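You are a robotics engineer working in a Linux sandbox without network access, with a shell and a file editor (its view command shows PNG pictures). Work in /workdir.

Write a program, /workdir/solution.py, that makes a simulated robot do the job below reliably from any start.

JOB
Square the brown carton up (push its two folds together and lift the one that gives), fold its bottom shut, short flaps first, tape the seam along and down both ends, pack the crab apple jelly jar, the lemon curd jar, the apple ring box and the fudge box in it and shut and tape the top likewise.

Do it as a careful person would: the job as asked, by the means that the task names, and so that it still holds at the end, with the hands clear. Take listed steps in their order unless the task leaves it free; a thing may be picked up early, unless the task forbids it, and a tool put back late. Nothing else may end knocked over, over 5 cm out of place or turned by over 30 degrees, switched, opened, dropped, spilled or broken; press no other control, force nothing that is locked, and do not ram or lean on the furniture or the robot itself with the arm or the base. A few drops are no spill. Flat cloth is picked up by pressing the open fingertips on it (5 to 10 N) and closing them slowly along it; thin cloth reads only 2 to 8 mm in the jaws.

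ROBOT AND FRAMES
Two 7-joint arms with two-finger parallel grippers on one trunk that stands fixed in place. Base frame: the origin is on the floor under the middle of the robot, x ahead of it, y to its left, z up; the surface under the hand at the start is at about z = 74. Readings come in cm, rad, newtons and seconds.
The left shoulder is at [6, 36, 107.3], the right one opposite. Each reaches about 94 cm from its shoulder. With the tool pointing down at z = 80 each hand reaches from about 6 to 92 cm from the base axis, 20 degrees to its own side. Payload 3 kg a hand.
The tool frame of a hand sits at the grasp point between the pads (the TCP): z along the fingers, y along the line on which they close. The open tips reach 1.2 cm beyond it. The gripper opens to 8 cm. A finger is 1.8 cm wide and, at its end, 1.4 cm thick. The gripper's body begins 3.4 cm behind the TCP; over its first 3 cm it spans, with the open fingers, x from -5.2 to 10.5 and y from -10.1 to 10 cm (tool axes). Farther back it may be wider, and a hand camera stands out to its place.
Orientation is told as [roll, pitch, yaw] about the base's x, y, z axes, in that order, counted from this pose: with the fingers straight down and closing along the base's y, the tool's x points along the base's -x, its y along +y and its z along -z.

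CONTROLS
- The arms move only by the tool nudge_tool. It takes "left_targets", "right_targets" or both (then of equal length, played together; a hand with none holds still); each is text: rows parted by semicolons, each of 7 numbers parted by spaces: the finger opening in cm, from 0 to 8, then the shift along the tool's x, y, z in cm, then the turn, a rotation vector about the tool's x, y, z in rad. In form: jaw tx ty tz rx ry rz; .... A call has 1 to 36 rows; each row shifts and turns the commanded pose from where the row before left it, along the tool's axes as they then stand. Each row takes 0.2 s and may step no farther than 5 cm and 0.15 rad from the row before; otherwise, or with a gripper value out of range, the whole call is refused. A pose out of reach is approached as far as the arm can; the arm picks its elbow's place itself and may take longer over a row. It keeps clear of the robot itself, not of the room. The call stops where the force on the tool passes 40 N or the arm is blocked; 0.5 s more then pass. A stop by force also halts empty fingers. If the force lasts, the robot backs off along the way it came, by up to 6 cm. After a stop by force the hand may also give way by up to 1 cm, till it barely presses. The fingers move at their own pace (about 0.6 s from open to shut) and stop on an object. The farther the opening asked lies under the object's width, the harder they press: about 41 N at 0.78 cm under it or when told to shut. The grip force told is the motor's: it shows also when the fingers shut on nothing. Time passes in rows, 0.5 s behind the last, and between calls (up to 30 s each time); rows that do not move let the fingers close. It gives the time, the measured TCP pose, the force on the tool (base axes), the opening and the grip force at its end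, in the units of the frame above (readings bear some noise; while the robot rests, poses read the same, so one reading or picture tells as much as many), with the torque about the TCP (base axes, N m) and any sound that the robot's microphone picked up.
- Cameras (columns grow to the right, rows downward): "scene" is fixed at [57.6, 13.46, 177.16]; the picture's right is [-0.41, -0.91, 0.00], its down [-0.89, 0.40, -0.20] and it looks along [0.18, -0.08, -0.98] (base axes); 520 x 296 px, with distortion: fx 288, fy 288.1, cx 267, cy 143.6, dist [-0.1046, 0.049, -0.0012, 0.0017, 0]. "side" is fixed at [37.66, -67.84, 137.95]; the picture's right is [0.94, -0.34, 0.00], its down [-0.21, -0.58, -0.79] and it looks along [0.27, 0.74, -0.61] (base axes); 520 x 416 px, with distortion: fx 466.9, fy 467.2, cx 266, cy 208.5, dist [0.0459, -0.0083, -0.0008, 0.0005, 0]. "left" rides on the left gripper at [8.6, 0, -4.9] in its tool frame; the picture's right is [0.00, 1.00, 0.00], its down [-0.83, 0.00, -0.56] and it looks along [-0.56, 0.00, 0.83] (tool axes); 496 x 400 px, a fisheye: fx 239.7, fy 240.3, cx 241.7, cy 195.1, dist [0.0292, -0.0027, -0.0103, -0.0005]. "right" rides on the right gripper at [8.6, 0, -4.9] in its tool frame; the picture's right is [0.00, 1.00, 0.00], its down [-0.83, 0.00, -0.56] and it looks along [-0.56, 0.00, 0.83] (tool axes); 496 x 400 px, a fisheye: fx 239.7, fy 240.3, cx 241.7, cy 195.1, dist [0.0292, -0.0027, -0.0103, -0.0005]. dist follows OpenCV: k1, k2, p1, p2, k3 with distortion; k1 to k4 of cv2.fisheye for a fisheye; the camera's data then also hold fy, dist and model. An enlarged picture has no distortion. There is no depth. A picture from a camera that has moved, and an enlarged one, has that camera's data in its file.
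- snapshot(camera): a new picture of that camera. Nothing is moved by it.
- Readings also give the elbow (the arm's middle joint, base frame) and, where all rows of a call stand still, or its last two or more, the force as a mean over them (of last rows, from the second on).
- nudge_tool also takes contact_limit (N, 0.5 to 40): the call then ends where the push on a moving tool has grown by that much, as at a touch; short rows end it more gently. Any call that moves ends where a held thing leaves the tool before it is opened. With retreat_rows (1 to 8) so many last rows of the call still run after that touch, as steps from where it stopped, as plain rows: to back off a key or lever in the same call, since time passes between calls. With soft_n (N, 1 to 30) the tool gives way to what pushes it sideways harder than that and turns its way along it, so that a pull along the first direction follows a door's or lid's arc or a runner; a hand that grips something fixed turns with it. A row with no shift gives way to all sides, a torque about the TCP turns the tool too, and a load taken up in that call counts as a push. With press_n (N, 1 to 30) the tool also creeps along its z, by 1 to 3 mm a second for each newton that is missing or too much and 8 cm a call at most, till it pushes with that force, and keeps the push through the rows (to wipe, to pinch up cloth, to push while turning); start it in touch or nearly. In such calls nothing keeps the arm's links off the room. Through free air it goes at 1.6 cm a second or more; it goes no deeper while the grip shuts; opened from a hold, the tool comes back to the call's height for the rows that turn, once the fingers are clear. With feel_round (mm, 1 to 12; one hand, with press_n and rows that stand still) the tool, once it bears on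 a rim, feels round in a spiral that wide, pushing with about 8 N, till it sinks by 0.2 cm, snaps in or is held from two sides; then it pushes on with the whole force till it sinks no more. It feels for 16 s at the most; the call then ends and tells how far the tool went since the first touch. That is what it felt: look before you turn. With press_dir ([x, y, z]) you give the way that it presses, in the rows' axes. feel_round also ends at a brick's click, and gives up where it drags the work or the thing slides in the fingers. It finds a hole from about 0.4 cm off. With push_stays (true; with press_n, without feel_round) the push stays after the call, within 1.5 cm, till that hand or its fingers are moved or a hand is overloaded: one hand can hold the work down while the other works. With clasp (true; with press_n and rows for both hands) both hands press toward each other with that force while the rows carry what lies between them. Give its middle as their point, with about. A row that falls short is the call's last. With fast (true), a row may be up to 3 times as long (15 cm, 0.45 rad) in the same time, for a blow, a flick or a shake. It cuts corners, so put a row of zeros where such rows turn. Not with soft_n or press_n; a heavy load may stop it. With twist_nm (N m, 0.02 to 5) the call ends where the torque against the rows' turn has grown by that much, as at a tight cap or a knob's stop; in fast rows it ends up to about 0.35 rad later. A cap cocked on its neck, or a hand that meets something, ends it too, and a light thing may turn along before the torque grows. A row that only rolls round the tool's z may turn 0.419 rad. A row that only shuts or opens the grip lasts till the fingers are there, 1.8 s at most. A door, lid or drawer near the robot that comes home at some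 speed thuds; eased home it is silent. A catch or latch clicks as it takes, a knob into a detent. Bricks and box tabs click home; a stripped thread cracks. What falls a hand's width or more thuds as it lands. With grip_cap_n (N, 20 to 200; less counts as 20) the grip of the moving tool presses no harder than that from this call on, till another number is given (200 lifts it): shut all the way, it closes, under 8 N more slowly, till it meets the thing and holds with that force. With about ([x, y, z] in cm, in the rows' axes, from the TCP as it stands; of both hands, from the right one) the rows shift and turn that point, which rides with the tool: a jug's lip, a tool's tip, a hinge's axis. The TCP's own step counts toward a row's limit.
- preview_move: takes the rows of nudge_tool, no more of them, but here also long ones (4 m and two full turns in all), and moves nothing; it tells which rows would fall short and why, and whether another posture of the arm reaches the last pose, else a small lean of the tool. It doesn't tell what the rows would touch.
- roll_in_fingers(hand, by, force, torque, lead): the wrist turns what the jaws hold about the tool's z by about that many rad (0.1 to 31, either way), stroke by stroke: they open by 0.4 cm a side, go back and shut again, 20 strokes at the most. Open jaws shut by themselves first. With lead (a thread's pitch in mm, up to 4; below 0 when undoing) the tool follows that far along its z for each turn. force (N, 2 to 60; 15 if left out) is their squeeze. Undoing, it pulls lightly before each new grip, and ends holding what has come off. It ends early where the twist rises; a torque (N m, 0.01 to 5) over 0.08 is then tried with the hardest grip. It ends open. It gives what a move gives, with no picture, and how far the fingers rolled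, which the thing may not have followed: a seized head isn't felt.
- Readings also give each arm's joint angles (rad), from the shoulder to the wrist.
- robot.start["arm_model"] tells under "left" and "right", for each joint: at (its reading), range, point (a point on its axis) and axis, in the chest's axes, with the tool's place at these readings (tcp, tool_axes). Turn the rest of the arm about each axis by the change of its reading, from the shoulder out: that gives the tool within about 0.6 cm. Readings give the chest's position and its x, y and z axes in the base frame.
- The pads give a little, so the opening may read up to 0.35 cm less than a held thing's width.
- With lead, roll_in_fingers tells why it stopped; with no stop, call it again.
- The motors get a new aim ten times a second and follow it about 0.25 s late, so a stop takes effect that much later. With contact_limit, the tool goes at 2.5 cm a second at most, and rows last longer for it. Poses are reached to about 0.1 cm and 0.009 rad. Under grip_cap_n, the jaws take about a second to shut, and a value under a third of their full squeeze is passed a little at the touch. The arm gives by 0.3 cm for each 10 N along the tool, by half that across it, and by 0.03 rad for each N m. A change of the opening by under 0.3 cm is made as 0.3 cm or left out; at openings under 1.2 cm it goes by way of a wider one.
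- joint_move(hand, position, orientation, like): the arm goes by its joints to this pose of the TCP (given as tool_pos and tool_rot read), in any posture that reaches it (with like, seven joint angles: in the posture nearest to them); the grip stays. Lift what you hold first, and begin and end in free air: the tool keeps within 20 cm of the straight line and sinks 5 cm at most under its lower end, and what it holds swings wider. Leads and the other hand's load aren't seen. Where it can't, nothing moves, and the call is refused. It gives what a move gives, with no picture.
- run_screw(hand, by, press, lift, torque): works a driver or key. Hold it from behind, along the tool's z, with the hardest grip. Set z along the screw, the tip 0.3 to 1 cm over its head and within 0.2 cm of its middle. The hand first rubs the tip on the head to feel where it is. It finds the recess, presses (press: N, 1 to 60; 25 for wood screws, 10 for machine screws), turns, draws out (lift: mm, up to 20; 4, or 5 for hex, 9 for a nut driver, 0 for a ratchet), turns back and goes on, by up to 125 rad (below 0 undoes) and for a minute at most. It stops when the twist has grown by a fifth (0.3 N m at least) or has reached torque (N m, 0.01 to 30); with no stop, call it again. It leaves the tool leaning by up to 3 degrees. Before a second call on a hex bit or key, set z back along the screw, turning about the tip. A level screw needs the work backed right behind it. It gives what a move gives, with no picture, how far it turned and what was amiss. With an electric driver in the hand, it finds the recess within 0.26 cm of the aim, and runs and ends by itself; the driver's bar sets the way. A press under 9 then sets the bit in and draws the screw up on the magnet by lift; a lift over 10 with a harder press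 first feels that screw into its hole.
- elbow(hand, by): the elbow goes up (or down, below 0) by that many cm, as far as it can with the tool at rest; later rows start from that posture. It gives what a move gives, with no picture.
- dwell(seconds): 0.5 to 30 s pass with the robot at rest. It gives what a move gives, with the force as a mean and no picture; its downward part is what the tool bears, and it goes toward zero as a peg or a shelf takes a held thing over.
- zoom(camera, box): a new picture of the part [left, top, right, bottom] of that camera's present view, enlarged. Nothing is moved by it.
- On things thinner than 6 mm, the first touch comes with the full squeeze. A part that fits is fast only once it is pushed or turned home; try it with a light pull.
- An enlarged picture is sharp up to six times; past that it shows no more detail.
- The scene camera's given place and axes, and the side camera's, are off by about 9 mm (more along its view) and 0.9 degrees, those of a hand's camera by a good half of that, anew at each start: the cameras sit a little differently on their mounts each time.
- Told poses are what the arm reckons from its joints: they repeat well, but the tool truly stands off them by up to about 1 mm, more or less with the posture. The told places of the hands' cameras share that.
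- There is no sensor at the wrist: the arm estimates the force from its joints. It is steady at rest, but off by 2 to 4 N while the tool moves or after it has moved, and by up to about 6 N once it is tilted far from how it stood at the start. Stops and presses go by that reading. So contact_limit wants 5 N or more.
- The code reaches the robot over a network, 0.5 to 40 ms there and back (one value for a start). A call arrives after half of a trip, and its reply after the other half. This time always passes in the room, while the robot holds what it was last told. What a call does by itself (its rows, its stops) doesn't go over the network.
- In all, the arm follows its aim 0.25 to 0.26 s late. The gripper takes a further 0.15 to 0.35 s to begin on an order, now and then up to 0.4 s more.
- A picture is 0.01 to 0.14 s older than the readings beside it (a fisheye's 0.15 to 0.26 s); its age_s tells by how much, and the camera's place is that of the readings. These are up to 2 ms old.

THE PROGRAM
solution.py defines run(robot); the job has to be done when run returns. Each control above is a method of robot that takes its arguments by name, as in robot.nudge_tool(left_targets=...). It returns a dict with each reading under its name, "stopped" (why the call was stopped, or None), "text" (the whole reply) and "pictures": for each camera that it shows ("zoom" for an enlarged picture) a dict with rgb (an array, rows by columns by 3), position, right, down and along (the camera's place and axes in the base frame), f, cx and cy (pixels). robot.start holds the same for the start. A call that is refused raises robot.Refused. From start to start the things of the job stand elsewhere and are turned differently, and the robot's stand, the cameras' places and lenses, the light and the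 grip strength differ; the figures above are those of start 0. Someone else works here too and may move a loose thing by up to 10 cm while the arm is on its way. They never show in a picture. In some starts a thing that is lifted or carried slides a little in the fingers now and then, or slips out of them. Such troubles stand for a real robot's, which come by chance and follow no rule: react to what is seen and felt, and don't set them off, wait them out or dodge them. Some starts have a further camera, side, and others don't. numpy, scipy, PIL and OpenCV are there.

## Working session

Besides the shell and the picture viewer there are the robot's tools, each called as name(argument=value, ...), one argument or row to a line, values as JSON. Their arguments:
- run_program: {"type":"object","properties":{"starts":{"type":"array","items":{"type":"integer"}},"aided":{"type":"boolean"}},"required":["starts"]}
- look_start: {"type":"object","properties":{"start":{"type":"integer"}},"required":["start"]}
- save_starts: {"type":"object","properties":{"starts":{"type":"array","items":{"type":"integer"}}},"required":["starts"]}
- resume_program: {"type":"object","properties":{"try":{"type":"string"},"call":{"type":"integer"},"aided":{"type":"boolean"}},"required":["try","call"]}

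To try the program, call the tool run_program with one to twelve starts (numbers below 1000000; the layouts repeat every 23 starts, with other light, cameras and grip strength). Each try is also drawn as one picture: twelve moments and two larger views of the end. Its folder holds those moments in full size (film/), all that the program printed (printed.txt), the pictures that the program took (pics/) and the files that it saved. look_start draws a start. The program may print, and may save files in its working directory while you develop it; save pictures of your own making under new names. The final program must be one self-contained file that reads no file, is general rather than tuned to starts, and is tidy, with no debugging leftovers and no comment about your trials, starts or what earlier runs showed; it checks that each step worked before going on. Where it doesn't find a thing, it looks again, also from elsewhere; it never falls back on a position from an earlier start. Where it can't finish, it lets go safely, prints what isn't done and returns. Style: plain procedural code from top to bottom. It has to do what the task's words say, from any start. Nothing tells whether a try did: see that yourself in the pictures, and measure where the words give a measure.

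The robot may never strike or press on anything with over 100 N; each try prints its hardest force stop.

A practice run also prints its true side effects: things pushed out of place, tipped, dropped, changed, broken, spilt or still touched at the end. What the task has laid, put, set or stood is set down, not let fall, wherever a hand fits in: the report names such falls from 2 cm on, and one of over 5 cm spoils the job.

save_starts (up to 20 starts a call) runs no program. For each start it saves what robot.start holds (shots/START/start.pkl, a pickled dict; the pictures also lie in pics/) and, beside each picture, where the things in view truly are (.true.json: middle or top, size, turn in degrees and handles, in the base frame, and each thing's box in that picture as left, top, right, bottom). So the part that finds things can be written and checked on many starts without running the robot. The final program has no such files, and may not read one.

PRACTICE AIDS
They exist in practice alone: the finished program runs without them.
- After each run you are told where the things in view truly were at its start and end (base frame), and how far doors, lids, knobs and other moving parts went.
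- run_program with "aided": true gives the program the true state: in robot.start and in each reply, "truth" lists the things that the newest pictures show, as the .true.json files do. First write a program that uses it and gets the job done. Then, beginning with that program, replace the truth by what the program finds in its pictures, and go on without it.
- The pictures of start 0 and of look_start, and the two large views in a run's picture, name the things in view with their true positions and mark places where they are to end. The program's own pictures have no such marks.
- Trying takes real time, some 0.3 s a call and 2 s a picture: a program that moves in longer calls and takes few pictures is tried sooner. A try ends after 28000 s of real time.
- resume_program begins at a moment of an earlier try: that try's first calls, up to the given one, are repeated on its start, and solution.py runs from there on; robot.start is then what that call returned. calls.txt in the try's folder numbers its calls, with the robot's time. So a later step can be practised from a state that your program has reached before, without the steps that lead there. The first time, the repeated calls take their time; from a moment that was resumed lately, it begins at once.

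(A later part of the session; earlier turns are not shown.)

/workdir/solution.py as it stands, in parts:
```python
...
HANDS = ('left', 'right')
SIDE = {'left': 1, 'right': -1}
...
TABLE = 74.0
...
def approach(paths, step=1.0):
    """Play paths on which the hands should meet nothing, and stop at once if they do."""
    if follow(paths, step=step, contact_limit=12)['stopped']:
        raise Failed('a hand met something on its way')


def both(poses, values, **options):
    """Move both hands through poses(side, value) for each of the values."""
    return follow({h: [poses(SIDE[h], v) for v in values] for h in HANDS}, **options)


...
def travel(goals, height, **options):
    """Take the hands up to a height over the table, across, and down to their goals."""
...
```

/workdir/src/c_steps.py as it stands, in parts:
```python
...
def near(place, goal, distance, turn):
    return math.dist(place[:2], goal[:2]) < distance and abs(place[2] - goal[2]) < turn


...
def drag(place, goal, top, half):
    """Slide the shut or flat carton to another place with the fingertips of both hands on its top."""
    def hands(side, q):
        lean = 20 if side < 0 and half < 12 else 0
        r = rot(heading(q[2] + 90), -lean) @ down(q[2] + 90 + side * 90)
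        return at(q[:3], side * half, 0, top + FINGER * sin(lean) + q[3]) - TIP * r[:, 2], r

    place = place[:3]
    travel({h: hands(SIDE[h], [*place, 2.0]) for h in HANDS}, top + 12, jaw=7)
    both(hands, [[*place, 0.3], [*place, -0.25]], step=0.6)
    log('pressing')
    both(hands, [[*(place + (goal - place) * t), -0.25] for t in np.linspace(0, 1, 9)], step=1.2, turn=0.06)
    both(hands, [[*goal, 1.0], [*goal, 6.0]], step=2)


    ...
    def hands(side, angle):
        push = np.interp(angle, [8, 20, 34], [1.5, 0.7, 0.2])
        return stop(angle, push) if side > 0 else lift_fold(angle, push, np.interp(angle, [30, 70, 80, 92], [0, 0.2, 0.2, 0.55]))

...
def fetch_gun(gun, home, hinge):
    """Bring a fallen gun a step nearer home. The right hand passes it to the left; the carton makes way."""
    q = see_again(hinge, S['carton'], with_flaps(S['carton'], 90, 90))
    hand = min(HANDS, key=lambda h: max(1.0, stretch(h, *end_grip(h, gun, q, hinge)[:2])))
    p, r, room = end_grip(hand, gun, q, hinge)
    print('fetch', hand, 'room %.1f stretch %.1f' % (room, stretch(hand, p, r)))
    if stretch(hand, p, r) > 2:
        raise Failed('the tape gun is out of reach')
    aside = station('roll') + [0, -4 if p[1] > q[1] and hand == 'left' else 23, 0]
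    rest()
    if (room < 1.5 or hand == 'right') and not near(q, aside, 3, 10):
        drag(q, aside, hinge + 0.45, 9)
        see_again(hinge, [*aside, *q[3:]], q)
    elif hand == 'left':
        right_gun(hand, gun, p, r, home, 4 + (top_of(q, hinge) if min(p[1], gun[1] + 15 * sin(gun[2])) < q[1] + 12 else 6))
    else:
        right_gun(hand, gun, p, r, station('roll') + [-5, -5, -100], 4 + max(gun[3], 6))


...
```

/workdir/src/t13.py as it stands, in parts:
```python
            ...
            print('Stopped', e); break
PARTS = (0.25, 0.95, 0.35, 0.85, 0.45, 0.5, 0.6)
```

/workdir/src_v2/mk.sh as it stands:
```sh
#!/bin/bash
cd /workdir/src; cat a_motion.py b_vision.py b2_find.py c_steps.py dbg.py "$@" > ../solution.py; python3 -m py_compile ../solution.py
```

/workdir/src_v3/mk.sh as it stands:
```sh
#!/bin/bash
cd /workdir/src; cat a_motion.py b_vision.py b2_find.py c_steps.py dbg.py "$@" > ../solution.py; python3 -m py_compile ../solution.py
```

resume_program(
  try="072_start130",
  call=147,
  aided=true,
)

```text
start 130: the program ran to its end; ended at 783 s after 267 calls; force stops 3, the hardest at 55 N; side effects: preserves carton back bottom is still touched; picture: runs/077_start130/film.png
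truly, at the start (base frame, cm): crab apple jelly jar middle [67.2, 23.6, 77.1], turned 135.0 degrees; brown carton inside top [63.2, 5.1, 81.8], turned -89.0 degrees; lemon curd jar middle [65.3, -22.9, 77.1], turned 74.0 degrees; apple ring box middle [80.9, 26.3, 77.0], turned 2.0 degrees; fudge box middle [68.0, -36.1, 76.0], turned -109.0 degrees; brown carton left bottom flap middle [59.1, 8.0, 74.8], turned to 0.0 degrees (shut 90.0, open 0.0); brown carton right bottom flap middle [59.5, -13.0, 74.4], turned to -0.0 degrees (shut 90.0, open 0.0); brown carton left wall middle [67.4, 8.2, 74.8], turned to 2.0 degrees (shut 90.0, open 0.0); brown carton back bottom flap middle [59.1, -10.0, 75.1], turned to 0.0 degrees (shut 90.0, open 0.0); brown carton back wall middle [67.7, -9.8, 75.1], turned to 178.0 degrees (shut 90.0, open 0.0); brown carton front bottom flap middle [58.8, 5.0, 74.2], turned to 0.0 degrees (shut 90.0, open 0.0); red tape gun middle [71.1, 41.5, 76.9], turned -9.0 degrees; brown carton back top flap middle [76.3, -9.7, 75.1], turned to 0.0 degrees (shut 90.0, open 0.0); brown carton left top flap middle [75.6, 8.3, 74.8], turned to 0.0 degrees (shut 90.0, open 0.0); brown carton front top flap middle [76.0, 5.3, 74.2], turned to 0.0 degrees (shut 90.0, open 0.0)
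truly, at the end (base frame, cm): brown carton middle [59.5, -18.6, 96.2], turned -79.0 degrees; crab apple jelly jar middle [69.0, 57.1, 77.1], turned 167.0 degrees; brown carton inside top [67.3, -16.3, 99.7], turned -79.0 degrees; lemon curd jar middle [65.0, -50.0, 77.1], turned 51.0 degrees; apple ring box middle [79.8, 24.6, 77.0], turned 36.0 degrees; fudge box middle [78.0, -50.0, 76.0], turned 180.0 degrees; brown carton right bottom flap middle [68.4, -22.6, 101.4], turned to 88.6 degrees (shut 90.0, open 0.0); brown carton back bottom flap middle [74.4, -13.6, 103.2], turned to 7.2 degrees (shut 90.0, open 0.0); brown carton front bottom flap middle [62.8, -16.4, 103.0], turned to 51.0 degrees (shut 90.0, open 0.0); brown carton right wall middle [69.0, -27.3, 97.8], turned to 91.9 degrees (shut 90.0, open 0.0); brown carton back wall middle [74.5, -15.5, 94.8], turned to 88.1 degrees (shut 90.0, open 0.0); brown carton left bottom flap middle [66.1, -9.3, 98.6], turned to 85.4 degrees (shut 90.0, open 0.0); brown carton right top flap middle [68.7, -29.2, 89.8], turned to 0.2 degrees (shut 90.0, open 0.0); brown carton left wall middle [65.1, -6.8, 93.2], turned to 91.9 degrees (shut 90.0, open 0.0); brown carton back top flap middle [74.6, -17.4, 86.4], turned to -6.0 degrees (shut 90.0, open 0.0); brown carton left top flap middle [64.7, -8.7, 85.2], turned to -0.2 degrees (shut 90.0, open 0.0)
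truly, parts that move: brown carton left bottom flap turns from 90 (shut) to 0 (open) degrees: 0 at the start, 0 to 90 on the way, 85.4 at the end; brown carton right bottom flap turns from 90 (shut) to 0 (open) degrees: -0 at the start, -0 to 90 on the way, 88.6 at the end; brown carton left wall turns from 90 (shut) to 0 (open) degrees: 2 at the start, 2 to 92.1 on the way, 91.9 at the end; brown carton back bottom flap turns from 90 (shut) to 0 (open) degrees: 0 at the start, 0 to 89.9 on the way, 7.2 at the end; brown carton back wall turns from 90 (shut) to 0 (open) degrees: 178 at the start, 87.9 to 178 on the way, 88.1 at the end; brown carton front bottom flap turns from 90 (shut) to 0 (open) degrees: 0 at the start, 0 to 90.3 on the way, 51 at the end; brown carton back top flap turns from 90 (shut) to 0 (open) degrees: 0 at the start, -8.2 to 11.9 on the way, -6 at the end; brown carton left top flap turns from 90 (shut) to 0 (open) degrees: 0 at the start, -0.2 to 0 on the way, -0.2 at the end
t652 Trouble: stopped in row 19 (left hand): the force on the tool passed its limit at 48 N (th
t687 Trouble: stopped in row 19 (left hand): the force on the tool passed its limit at 41 N (th
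t721 Trouble: stopped in row 19 (right hand): the force on the tool passed its limit at 55 N (t
t783 Stopped
```

```bash
cd /workdir; grep -v '   side' runs/077_start130/log.txt | cut -c1-200; grep -E '^t(6[3-9]|7[0-8])' runs/077_start130/joints.txt | sed 's/\[[^]]*\] p/p/g' | grep -v 'look' | cut -c1-150 | head -50
```

```text
==== drop 0 0.25
look 6 t379 fallen gun H [59.2, 12.1, 2.8] yaw/pitch/roll [46, 0, 0] | true H [59.0, 12.0, 2.9] yaw/pitch/roll [45, 0, 0]  thud
look 9 t396 fallen gun H [59.2, 12.2, 2.9] yaw/pitch/roll [46, 0, -1] | true H [59.0, 12.0, 2.9] yaw/pitch/roll [45, 0, 0] 
look 10 t403 upright [67.0, -1.0, 35.9, -2.5, 88.0, 51.7, 87.7, 52.3] err [0.1, -0.0, 0.2, -0.4, -0.7, -1.3, -1.0, -0.5] [0.67, 0.67] 
fetch left room -3.0 stretch 0.0
pressing t416 l F[-1, 0, 3] d[0.01, -0.07, 0.23] g6.96 r F[-1, 2, 6] d[-0.03, 0.05, 0.18] g6.91 
look 11 t425 upright [67.0, -14.9, 91.0, -1.6, 86.3, 51.5, 86.8, 51.9] err [0.1, 0.0, -0.1, 0.3, -2.0, -1.3, -1.5, -0.7] [0.64, 0.01] 
look 14 t442 fallen gun H [59.2, 12.3, 3.0] yaw/pitch/roll [45, 0, -1] | true H [59.0, 12.0, 2.9] yaw/pitch/roll [45, 0, 0] 
look 15 t449 upright [67.0, -14.9, 91.1, -1.5, 86.8, 51.6, 87.5, 52.0] err [0.1, 0.0, -0.1, 0.4, -1.5, -1.2, -0.8, -0.6] [0.64, 0.64] 
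fetch left room 5.5 stretch 0.0
end grip t467 l F[0, -2, 1] d[0.09, -0.07, 0.08] g2.21 r F[0, 1, -2] d[0.01, -0.02, -0.02] g6.98 
hanging H [57.1, 9.9, 34.4] yaw/pitch/roll [46, 73, 0] TCP [56.9, 9.7, 38.6] g2.21 
tilted H [83.1, 37.8, 23.3] yaw/pitch/roll [-13, 67, -5] TCP [82.2, 38.0, 28.7] g2.26 
  stopped t488 stopped in row 7 (left hand): the force on the tool changed by as much as was asked; the commanded pose now lies on the row's line, as far along as the tool got
laid H [62.8, 40.8, 2.6] yaw/pitch/roll [-7, -3, 0] TCP [58.0, 41.4, 4.4] g2.18 
look 18 t507 fallen gun H [62.9, 41.0, 2.8] yaw/pitch/roll [-6, 0, 1] | true H [59.0, 12.0, 2.9] yaw/pitch/roll [45, 0, 0] 
look 19 t520 gun [62.7, 40.6, -6.3] err [0.0, -0.2, 0.7]  
pressing t526 l F[0, 1, 4] d[0.14, -0.02, 0.26] g6.94 r F[0, 0, 4] d[0.1, 0.05, 0.21] g6.94 
look 20 t535 upright [67.3, -0.9, 39.8, -2.1, 87.2, 51.4, 86.7, 51.9] err [0.1, -0.1, 0.1, -0.2, -1.4, -1.5, -1.9, -0.8] [0.67, -0.02] 
look 21 t552 gun [62.7, 40.6, -6.4] err [-0.0, -0.2, 0.6]  
==== drop 1 0.95
look 24 t591 fallen gun H [102.0, -22.0, 7.4] yaw/pitch/roll [-42, 51, 154] | true H [66.2, -2.1, 20.6] yaw/pitch/roll [51, -21, -88] 
look 30 t617 fallen gun H [66.2, -2.1, 20.8] yaw/pitch/roll [51, -20, -89] | true H [66.2, -2.1, 20.6] yaw/pitch/roll [51, -21, -88] 
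look 33 t635 fallen gun H [66.2, -1.8, 21.1] yaw/pitch/roll [51, -16, -96] | true H [66.2, -2.1, 20.6] yaw/pitch/roll [51, -21, -88] 
look 34 t642 upright [68.5, -0.2, 41.8, -2.4, 89.1, 89.0, 88.9, 46.3] err [0.1, 0.0, -0.3, 0.1, -0.6, -1.0, -0.8, -1.1] [0.56, 0.56] 
fetch left room -3.6 stretch 0.0
  stopped t652 stopped in row 19 (left hand): the force on the tool passed its limit at 48 N (the readings are from after the stop); the commanded pose is now the measured one
Trouble: a move did not finish: stopped in row 19 (left hand): the force on the tool passed its limit at 48 N (the readings are from after the stop); the commanded pose is now the measured one
look 37 t670 fallen gun H [64.9, -0.0, 21.2] yaw/pitch/roll [35, -14, -86] | true H [64.9, -0.3, 20.6] yaw/pitch/roll [39, -20, -89] 
look 38 t677 upright [68.4, -0.1, 41.9, -2.5, 85.2, 86.7, 72.4, 45.9] err [0.1, -0.0, -0.2, -0.1, -4.5, -3.3, -17.3, -0.8] [0.52, 0.52] 
fetch left room -3.5 stretch 0.0
  stopped t687 stopped in row 19 (left hand): the force on the tool passed its limit at 41 N (the readings are from after the stop); the commanded pose is now the measured one
Trouble: a move did not finish: stopped in row 19 (left hand): the force on the tool passed its limit at 41 N (the readings are from after the stop); the commanded pose is now the measured one
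look 41 t705 fallen gun H [64.5, 2.9, 21.7] yaw/pitch/roll [18, -17, 18] | true H [64.7, 2.5, 20.7] yaw/pitch/roll [18, -19, -78] 
look 42 t712 upright [68.6, -0.3, 43.3, -2.9, 87.6, 88.9, 81.0, 36.3] err [0.1, 0.0, 0.4, -0.7, -2.1, -1.1, -8.7, -0.2] [0.46, 0.48] 
fetch left room -4.6 stretch 0.0
  stopped t721 stopped in row 19 (right hand): the force on the tool passed its limit at 55 N (the readings are from after the stop); the commanded pose is now the measured one
Trouble: a move did not finish: stopped in row 19 (right hand): the force on the tool passed its limit at 55 N (the readings are from after the stop); the commanded pose is now the measured one
Stopped the tape gun is not to be found
t641 travel<see<see l p[72.8, 16.4, 112.0] F[1, 0, 2] g7.99/0 r p[57.8, -14.0, 111.6] F[0, 0, -2] g7.97/0
t647 travel<rest<fetch_gun l p[56.0, 30.0, 106.0] F[0, 0, 0] g7.99/0 r p[55.9, -30.0, 106.0] F[0, 0, 0] g7.97/0
t652 travel<drag<fetch_gun l p[75.4, 5.8, 103.2] F[0, 2, 3] g7.01/0 r p[61.6, -6.6, 100.8] F[1, -1, -3] g6.96/0
t653 back_off<return_gun l p[75.4, 5.8, 103.2] F[0, 0, 4] g7.97/0 r p[61.4, -6.6, 100.9] F[0, 0, 0] g6.96/0
t654 back_off<return_gun l p[75.1, 6.0, 108.5] F[0, 0, -1] g7.99/0 r p[61.5, -6.6, 100.9] F[0, 1, -1] g6.96/0
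t655 back_off<return_gun l p[75.1, 5.9, 108.5] F[0, 0, 0] g7.99/0 r p[61.5, -6.6, 100.9] F[0, 1, -1] g7.97/0
t657 back_off<return_gun l p[75.1, 5.9, 108.5] F[0, 0, 0] g7.99/0 r p[60.8, -7.2, 106.2] F[0, 0, -1] g7.97/0
t659 travel<rest<return_gun l p[75.1, 5.9, 108.5] F[0, 0, 0] g7.99/0 r p[55.9, -30.0, 106.1] F[-1, 0, 0] g7.97/0
t676 travel<see<see l p[74.2, 17.1, 112.3] F[0, 0, 0] g7.99/0 r p[59.0, -13.2, 112.0] F[1, 0, -2] g7.97/0
t682 travel<rest<fetch_gun l p[56.0, 29.9, 106.1] F[0, 1, 0] g7.99/0 r p[56.0, -30.0, 106.1] F[0, 0, 0] g7.97/0
t687 travel<drag<fetch_gun l p[75.5, 5.7, 99.8] F[0, 0, 0] g7.01/0 r p[61.7, -6.2, 99.6] F[0, 0, -2] g6.96/0
t688 back_off<return_gun l p[75.4, 5.6, 100.0] F[0, 0, 0] g7.99/0 r p[61.6, -6.2, 99.8] F[0, 0, -1] g6.96/0
t689 back_off<return_gun l p[75.4, 5.8, 105.5] F[0, 0, 0] g7.99/0 r p[61.6, -6.2, 99.8] F[0, 0, -1] g6.96/0
t690 back_off<return_gun l p[75.3, 5.7, 105.5] F[0, 0, 0] g7.99/0 r p[61.6, -6.2, 99.8] F[0, 0, -1] g7.97/0
t691 back_off<return_gun l p[75.3, 5.7, 105.4] F[0, 0, 0] g7.99/0 r p[60.9, -6.8, 105.2] F[0, 1, -2] g7.97/0
t693 travel<rest<return_gun l p[75.3, 5.7, 105.4] F[1, 0, 0] g7.99/0 r p[56.0, -30.0, 106.0] F[0, 0, -1] g7.97/0
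t710 travel<see<see l p[74.0, 17.3, 112.4] F[0, 0, 1] g7.99/0 r p[58.9, -13.2, 112.0] F[1, 0, 0] g7.97/0
t716 travel<rest<fetch_gun l p[55.9, 30.0, 105.9] F[0, 1, 1] g7.99/0 r p[56.0, -30.0, 106.0] F[0, 0, -1] g7.97/0
t721 travel<drag<fetch_gun l p[75.6, 6.0, 99.8] F[0, 0, 7] g6.98/0 r p[62.2, -6.8, 99.5] F[1, 1, 3] g7.06/0
t723 back_off<return_gun l p[75.6, 6.0, 99.8] F[-1, 0, 1] g7.97/0 r p[62.3, -6.8, 99.5] F[0, 0, 3] g7.08/0
t724 back_off<return_gun l p[75.5, 6.1, 104.8] F[1, 0, -1] g7.99/0 r p[62.2, -6.8, 99.5] F[-1, 0, 3] g7.03/0
t726 back_off<return_gun l p[75.6, 6.1, 104.8] F[1, 0, 0] g7.99/0 r p[62.2, -6.8, 99.4] F[0, 0, -1] g7.94/0
t727 back_off<return_gun l p[75.6, 6.0, 104.8] F[1, 0, -1] g7.99/0 r p[61.6, -7.4, 104.5] F[0, 1, -3] g7.94/0
t729 travel<rest<return_gun l p[75.5, 6.0, 104.8] F[0, 1, 0] g7.99/0 r p[56.2, -30.1, 105.7] F[-1, 0, -1] g7.94/0
```

View /workdir/runs/077_start130/film.png

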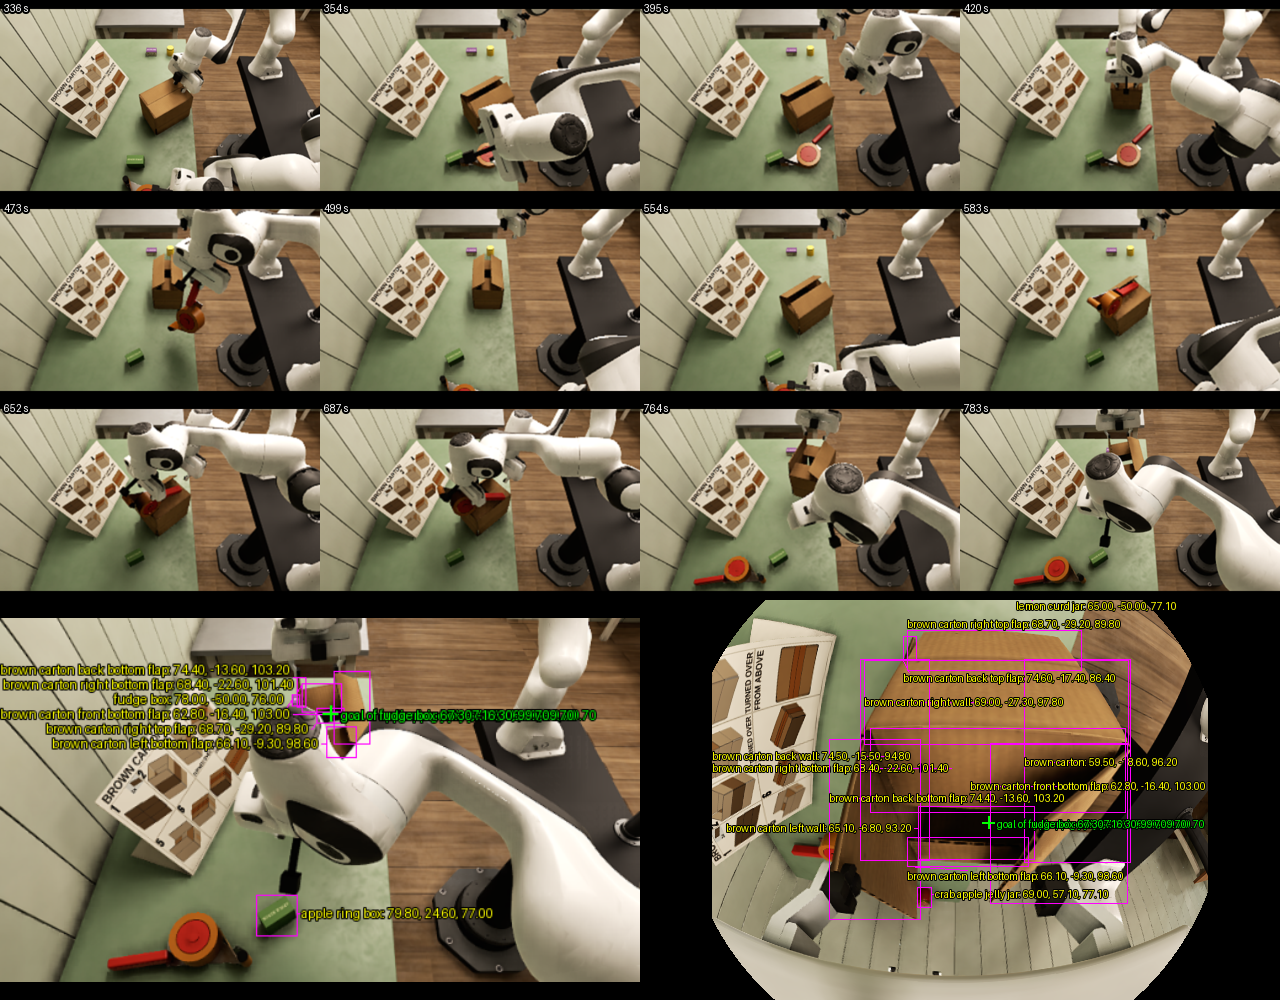

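```bash
cd /workdir; python3 - <<'E'
p='src/c_steps.py'; s=open(p).read()
s=s.replace("""    if (room < 1.5 or hand == 'right') and not near(q, aside, 3, 10):
""","""    if (room < 1.5 or hand == 'right') and p[2] < TABLE + hinge and not near(q, aside, 3, 10):
""")
s=s.replace("""    travel({h: hands(SIDE[h], [*place, 2.0]) for h in HANDS}, top + 12, jaw=7)
    both(hands, [[*place, 0.3], [*place, -0.25]], step=0.6)
""","""    travel({h: hands(SIDE[h], [*place, 9.0]) for h in HANDS}, top + 12, jaw=7)
    approach({h: [hands(SIDE[h], [*place, 2.0])] for h in HANDS})
    both(hands, [[*place, 0.3], [*place, -0.25]], step=0.6)
""")
open(p,'w').write(s)
p='src/t13.py'; s=open(p).read()
s=s.replace("PARTS = (0.25, 0.95, 0.35, 0.85, 0.45, 0.5, 0.6)","PARTS = (0.95, 0.35, 0.85, 0.1, 0.45, 0.5, 0.6)")
open(p,'w').write(s)
E
src/mk.sh t13.py; python3 -c "import ast;ast.parse(open('solution.py').read())"
```

```text
(no output)
```

resume_program(
  try="072_start130",
  call=147,
  aided=true,
)

```text
start 130: the program ran to its end; ended at 476 s after 89 calls; force stops 0; side effects: none; picture: runs/078_start130/film.png
truly, at the start (base frame, cm): crab apple jelly jar middle [67.2, 23.6, 77.1], turned 135.0 degrees; brown carton inside top [63.2, 5.1, 81.8], turned -89.0 degrees; lemon curd jar middle [65.3, -22.9, 77.1], turned 74.0 degrees; apple ring box middle [80.9, 26.3, 77.0], turned 2.0 degrees; fudge box middle [68.0, -36.1, 76.0], turned -109.0 degrees; brown carton left bottom flap middle [59.1, 8.0, 74.8], turned to 0.0 degrees (shut 90.0, open 0.0); brown carton right bottom flap middle [59.5, -13.0, 74.4], turned to -0.0 degrees (shut 90.0, open 0.0); brown carton left wall middle [67.4, 8.2, 74.8], turned to 2.0 degrees (shut 90.0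, open 0.0); brown carton back bottom flap middle [59.1, -10.0, 75.1], turned to 0.0 degrees (shut 90.0, open 0.0); brown carton back wall middle [67.7, -9.8, 75.1], turned to 178.0 degrees (shut 90.0, open 0.0); brown carton front bottom flap middle [58.8, 5.0, 74.2], turned to 0.0 degrees (shut 90.0, open 0.0); red tape gun middle [71.1, 41.5, 76.9], turned -9.0 degrees; brown carton back top flap middle [76.3, -9.7, 75.1], turned to 0.0 degrees (shut 90.0, open 0.0); brown carton left top flap middle [75.6, 8.3, 74.8], turned to 0.0 degrees (shut 90.0, open 0.0); brown carton front top flap middle [76.0, 5.3, 74.2], turned to 0.0 degrees (shut 90.0, open 0.0)
truly, at the end (base frame, cm): brown carton middle [63.2, 5.2, 86.4], turned -147.0 degrees; crab apple jelly jar middle [69.0, 57.1, 77.1], turned 167.0 degrees; brown carton inside top [67.4, -1.2, 90.6], turned -147.0 degrees; lemon curd jar middle [65.0, -50.0, 77.1], turned 51.0 degrees; apple ring box middle [75.4, 27.9, 77.0], turned -9.0 degrees; fudge box middle [78.0, -50.0, 76.0], turned 180.0 degrees; brown carton back bottom flap middle [69.6, -5.3, 93.5], turned to 52.6 degrees (shut 90.0, open 0.0); brown carton front bottom flap middle [64.8, 2.7, 93.5], turned to 52.8 degrees (shut 90.0, open 0.0); brown carton left bottom flap middle [72.9, 2.5, 90.9], turned to 88.2 degrees (shut 90.0, open 0.0); brown carton back wall middle [71.3, -7.8, 86.4], turned to 91.5 degrees (shut 90.0, open 0.0); brown carton right bottom flap middle [61.5, -5.1, 90.9], turned to 88.2 degrees (shut 90.0, open 0.0); brown carton left wall middle [76.2, 4.6, 86.4], turned to 88.5 degrees (shut 90.0, open 0.0); brown carton right wall middle [58.3, -7.1, 86.4], turned to 88.5 degrees (shut 90.0, open 0.0); brown carton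 back top flap middle [71.2, -7.7, 77.8], turned to 1.4 degrees (shut 90.0, open 0.0); brown carton left top flap middle [76.2, 4.6, 78.2], turned to 0.0 degrees (shut 90.0, open 0.0); brown carton front top flap middle [63.2, 5.2, 77.8], turned to 0.7 degrees (shut 90.0, open 0.0)
truly, parts that move: brown carton left bottom flap turns from 90 (shut) to 0 (open) degrees: 0 at the start, 0 to 89.7 on the way, 88.2 at the end; brown carton right bottom flap turns from 90 (shut) to 0 (open) degrees: -0 at the start, -0 to 89.7 on the way, 88.2 at the end; brown carton left wall turns from 90 (shut) to 0 (open) degrees: 2 at the start, 2 to 88.5 on the way, 88.5 at the end; brown carton back bottom flap turns from 90 (shut) to 0 (open) degrees: 0 at the start, 0 to 89.9 on the way, 52.6 at the end; brown carton back wall turns from 90 (shut) to 0 (open) degrees: 178 at the start, 91.5 to 178 on the way, 91.5 at the end; brown carton front bottom flap turns from 90 (shut) to 0 (open) degrees: 0 at the start, 0 to 89.7 on the way, 52.8 at the end; brown carton back top flap turns from 90 (shut) to 0 (open) degrees: 0 at the start, 0 to 2.1 on the way, 1.4 at the end; brown carton left top flap turns from 90 (shut) to 0 (open) degrees: 0 at the start, 0 to 0 on the way, 0 at the end
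t428 Trouble: stopped in row 14 (left hand): the held thing left the tool; the commanded pose i
t476 Stopped
```

```bash
cd /workdir; cat runs/078_start130/log.txt | cut -c1-200 | tail -32; grep -E 'right_gun' runs/078_start130/joints.txt | cut -c1-130 
```

```text
==== drop 0 0.95
   side [81.8, 29.2, -38.6, 5.8, 17.8, -62.7] 0.31 0.91 1421.5
   side [82.1, 28.8, -44.7, 5.9, 12.0, 128.1] 0.29 0.94 1790.0
   side [82.6, 28.7, -47.2, 6.0, 12.5, 217.4] 0.21 0.96 1327.5
   side [81.8, 29.2, -38.6, 5.8, 17.8, 297.3] 0.31 0.91 1421.5
   side [81.0, 28.5, -62.4, 7.1, -2.9, -90.3] 0.42 0.75 5233.0
   side [80.7, 28.4, -61.4, 7.1, 18.2, 91.1] 0.19 0.62 3673.0
   side [81.0, 28.5, -62.7, 7.2, -2.7, 268.8] 0.43 0.76 5171.0
   side [81.0, 28.5, -62.7, 7.2, -2.7, 268.8] 0.43 0.76 5171.0
look 6 t385 fallen gun H [81.0, 28.5, 7.1] yaw/pitch/roll [-62, -2, -90] | true H [80.9, 28.3, 7.2] yaw/pitch/roll [-63, -3, -89] 
   side [81.2, 28.4, -58.9, 7.4, -3.4, -62.3] 0.46 0.89 3116.0
   side [81.3, 28.5, -62.2, 6.2, 16.8, 95.2] 0.26 0.87 2238.0
   side [81.2, 28.3, -49.5, 7.3, 15.7, 120.8] 0.31 0.9 2414.0
   side [81.2, 28.4, -58.9, 7.4, -3.4, 297.7] 0.46 0.89 3116.0
look 9 t401 fallen gun H [81.2, 28.4, 7.4] yaw/pitch/roll [-58, -3, -62] | true H [80.9, 28.3, 7.2] yaw/pitch/roll [-63, -3, -89] 
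look 10 t409 upright [67.4, -1.3, 33.3, -1.5, 87.5, 51.5, 87.6, 51.9] err [0.1, -0.0, 0.1, -0.2, -0.7, -1.3, -0.6, -0.7] [0.67, 0.67] 
fetch left room 10.9 stretch 0.0
end grip t424 l F[1, 1, -1] d[-0.0, 0.12, -0.14] g4.13 r F[0, 0, -1] d[0.06, 0.04, -0.03] g7.99 
  stopped t428 stopped in row 14 (left hand): the held thing left the tool; the commanded pose is now the measured one
Trouble: a move did not finish: stopped in row 14 (left hand): the held thing left the tool; the commanded pose is now the measured one
   side [67.9, 45.8, -29.2, 1.9, 11.0, 64.0] 0.22 0.57 1120.75
   side [67.6, 46.5, -17.9, 2.5, 0.2, 179.1] 0.62 0.79 1822.75
   side [67.8, 46.7, -18.8, 2.1, -1.9, 179.8] 0.65 0.78 1809.0
   side [67.8, 46.7, -18.8, 2.1, -1.9, 179.8] 0.65 0.78 1809.0
look 17 t476 fallen gun H [67.8, 46.7, 2.1] yaw/pitch/roll [-18, -1, 179] | true H [67.5, 45.8, 2.1] yaw/pitch/roll [-18, -3, -178] 
Stopped the tape gun does not lie on its plate
t419 travel<right_gun<fetch_gun l [-0.5, 0.78, 0.71, 1.75, -1.3, 0.74, -0.02] p[76.6, 29.8, 87.3] F[0, 0, -2] g6.00/0 r [-0.85, -0
t422 approach<right_gun<fetch_gun l [-0.43, 0.94, 0.62, 1.59, -1.37, 0.7, -0.02] p[79.4, 31.6, 81.0] F[0, 0, 0] g6.00/0 r [-0.85, 
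t424 right_gun<fetch_gun<return_gun l [-0.43, 0.94, 0.62, 1.6, -1.37, 0.7, -0.02] p[79.4, 31.6, 81.0] F[0, 1, 0] g4.13/16 r [-0.85
t428 right_gun<fetch_gun<return_gun l [-0.58, 0.78, 0.95, 1.4, -0.79, 1.2, -0.54] p[79.4, 31.6, 102.0] F[0, 0, -1] g2.23/15 r [-0.
```

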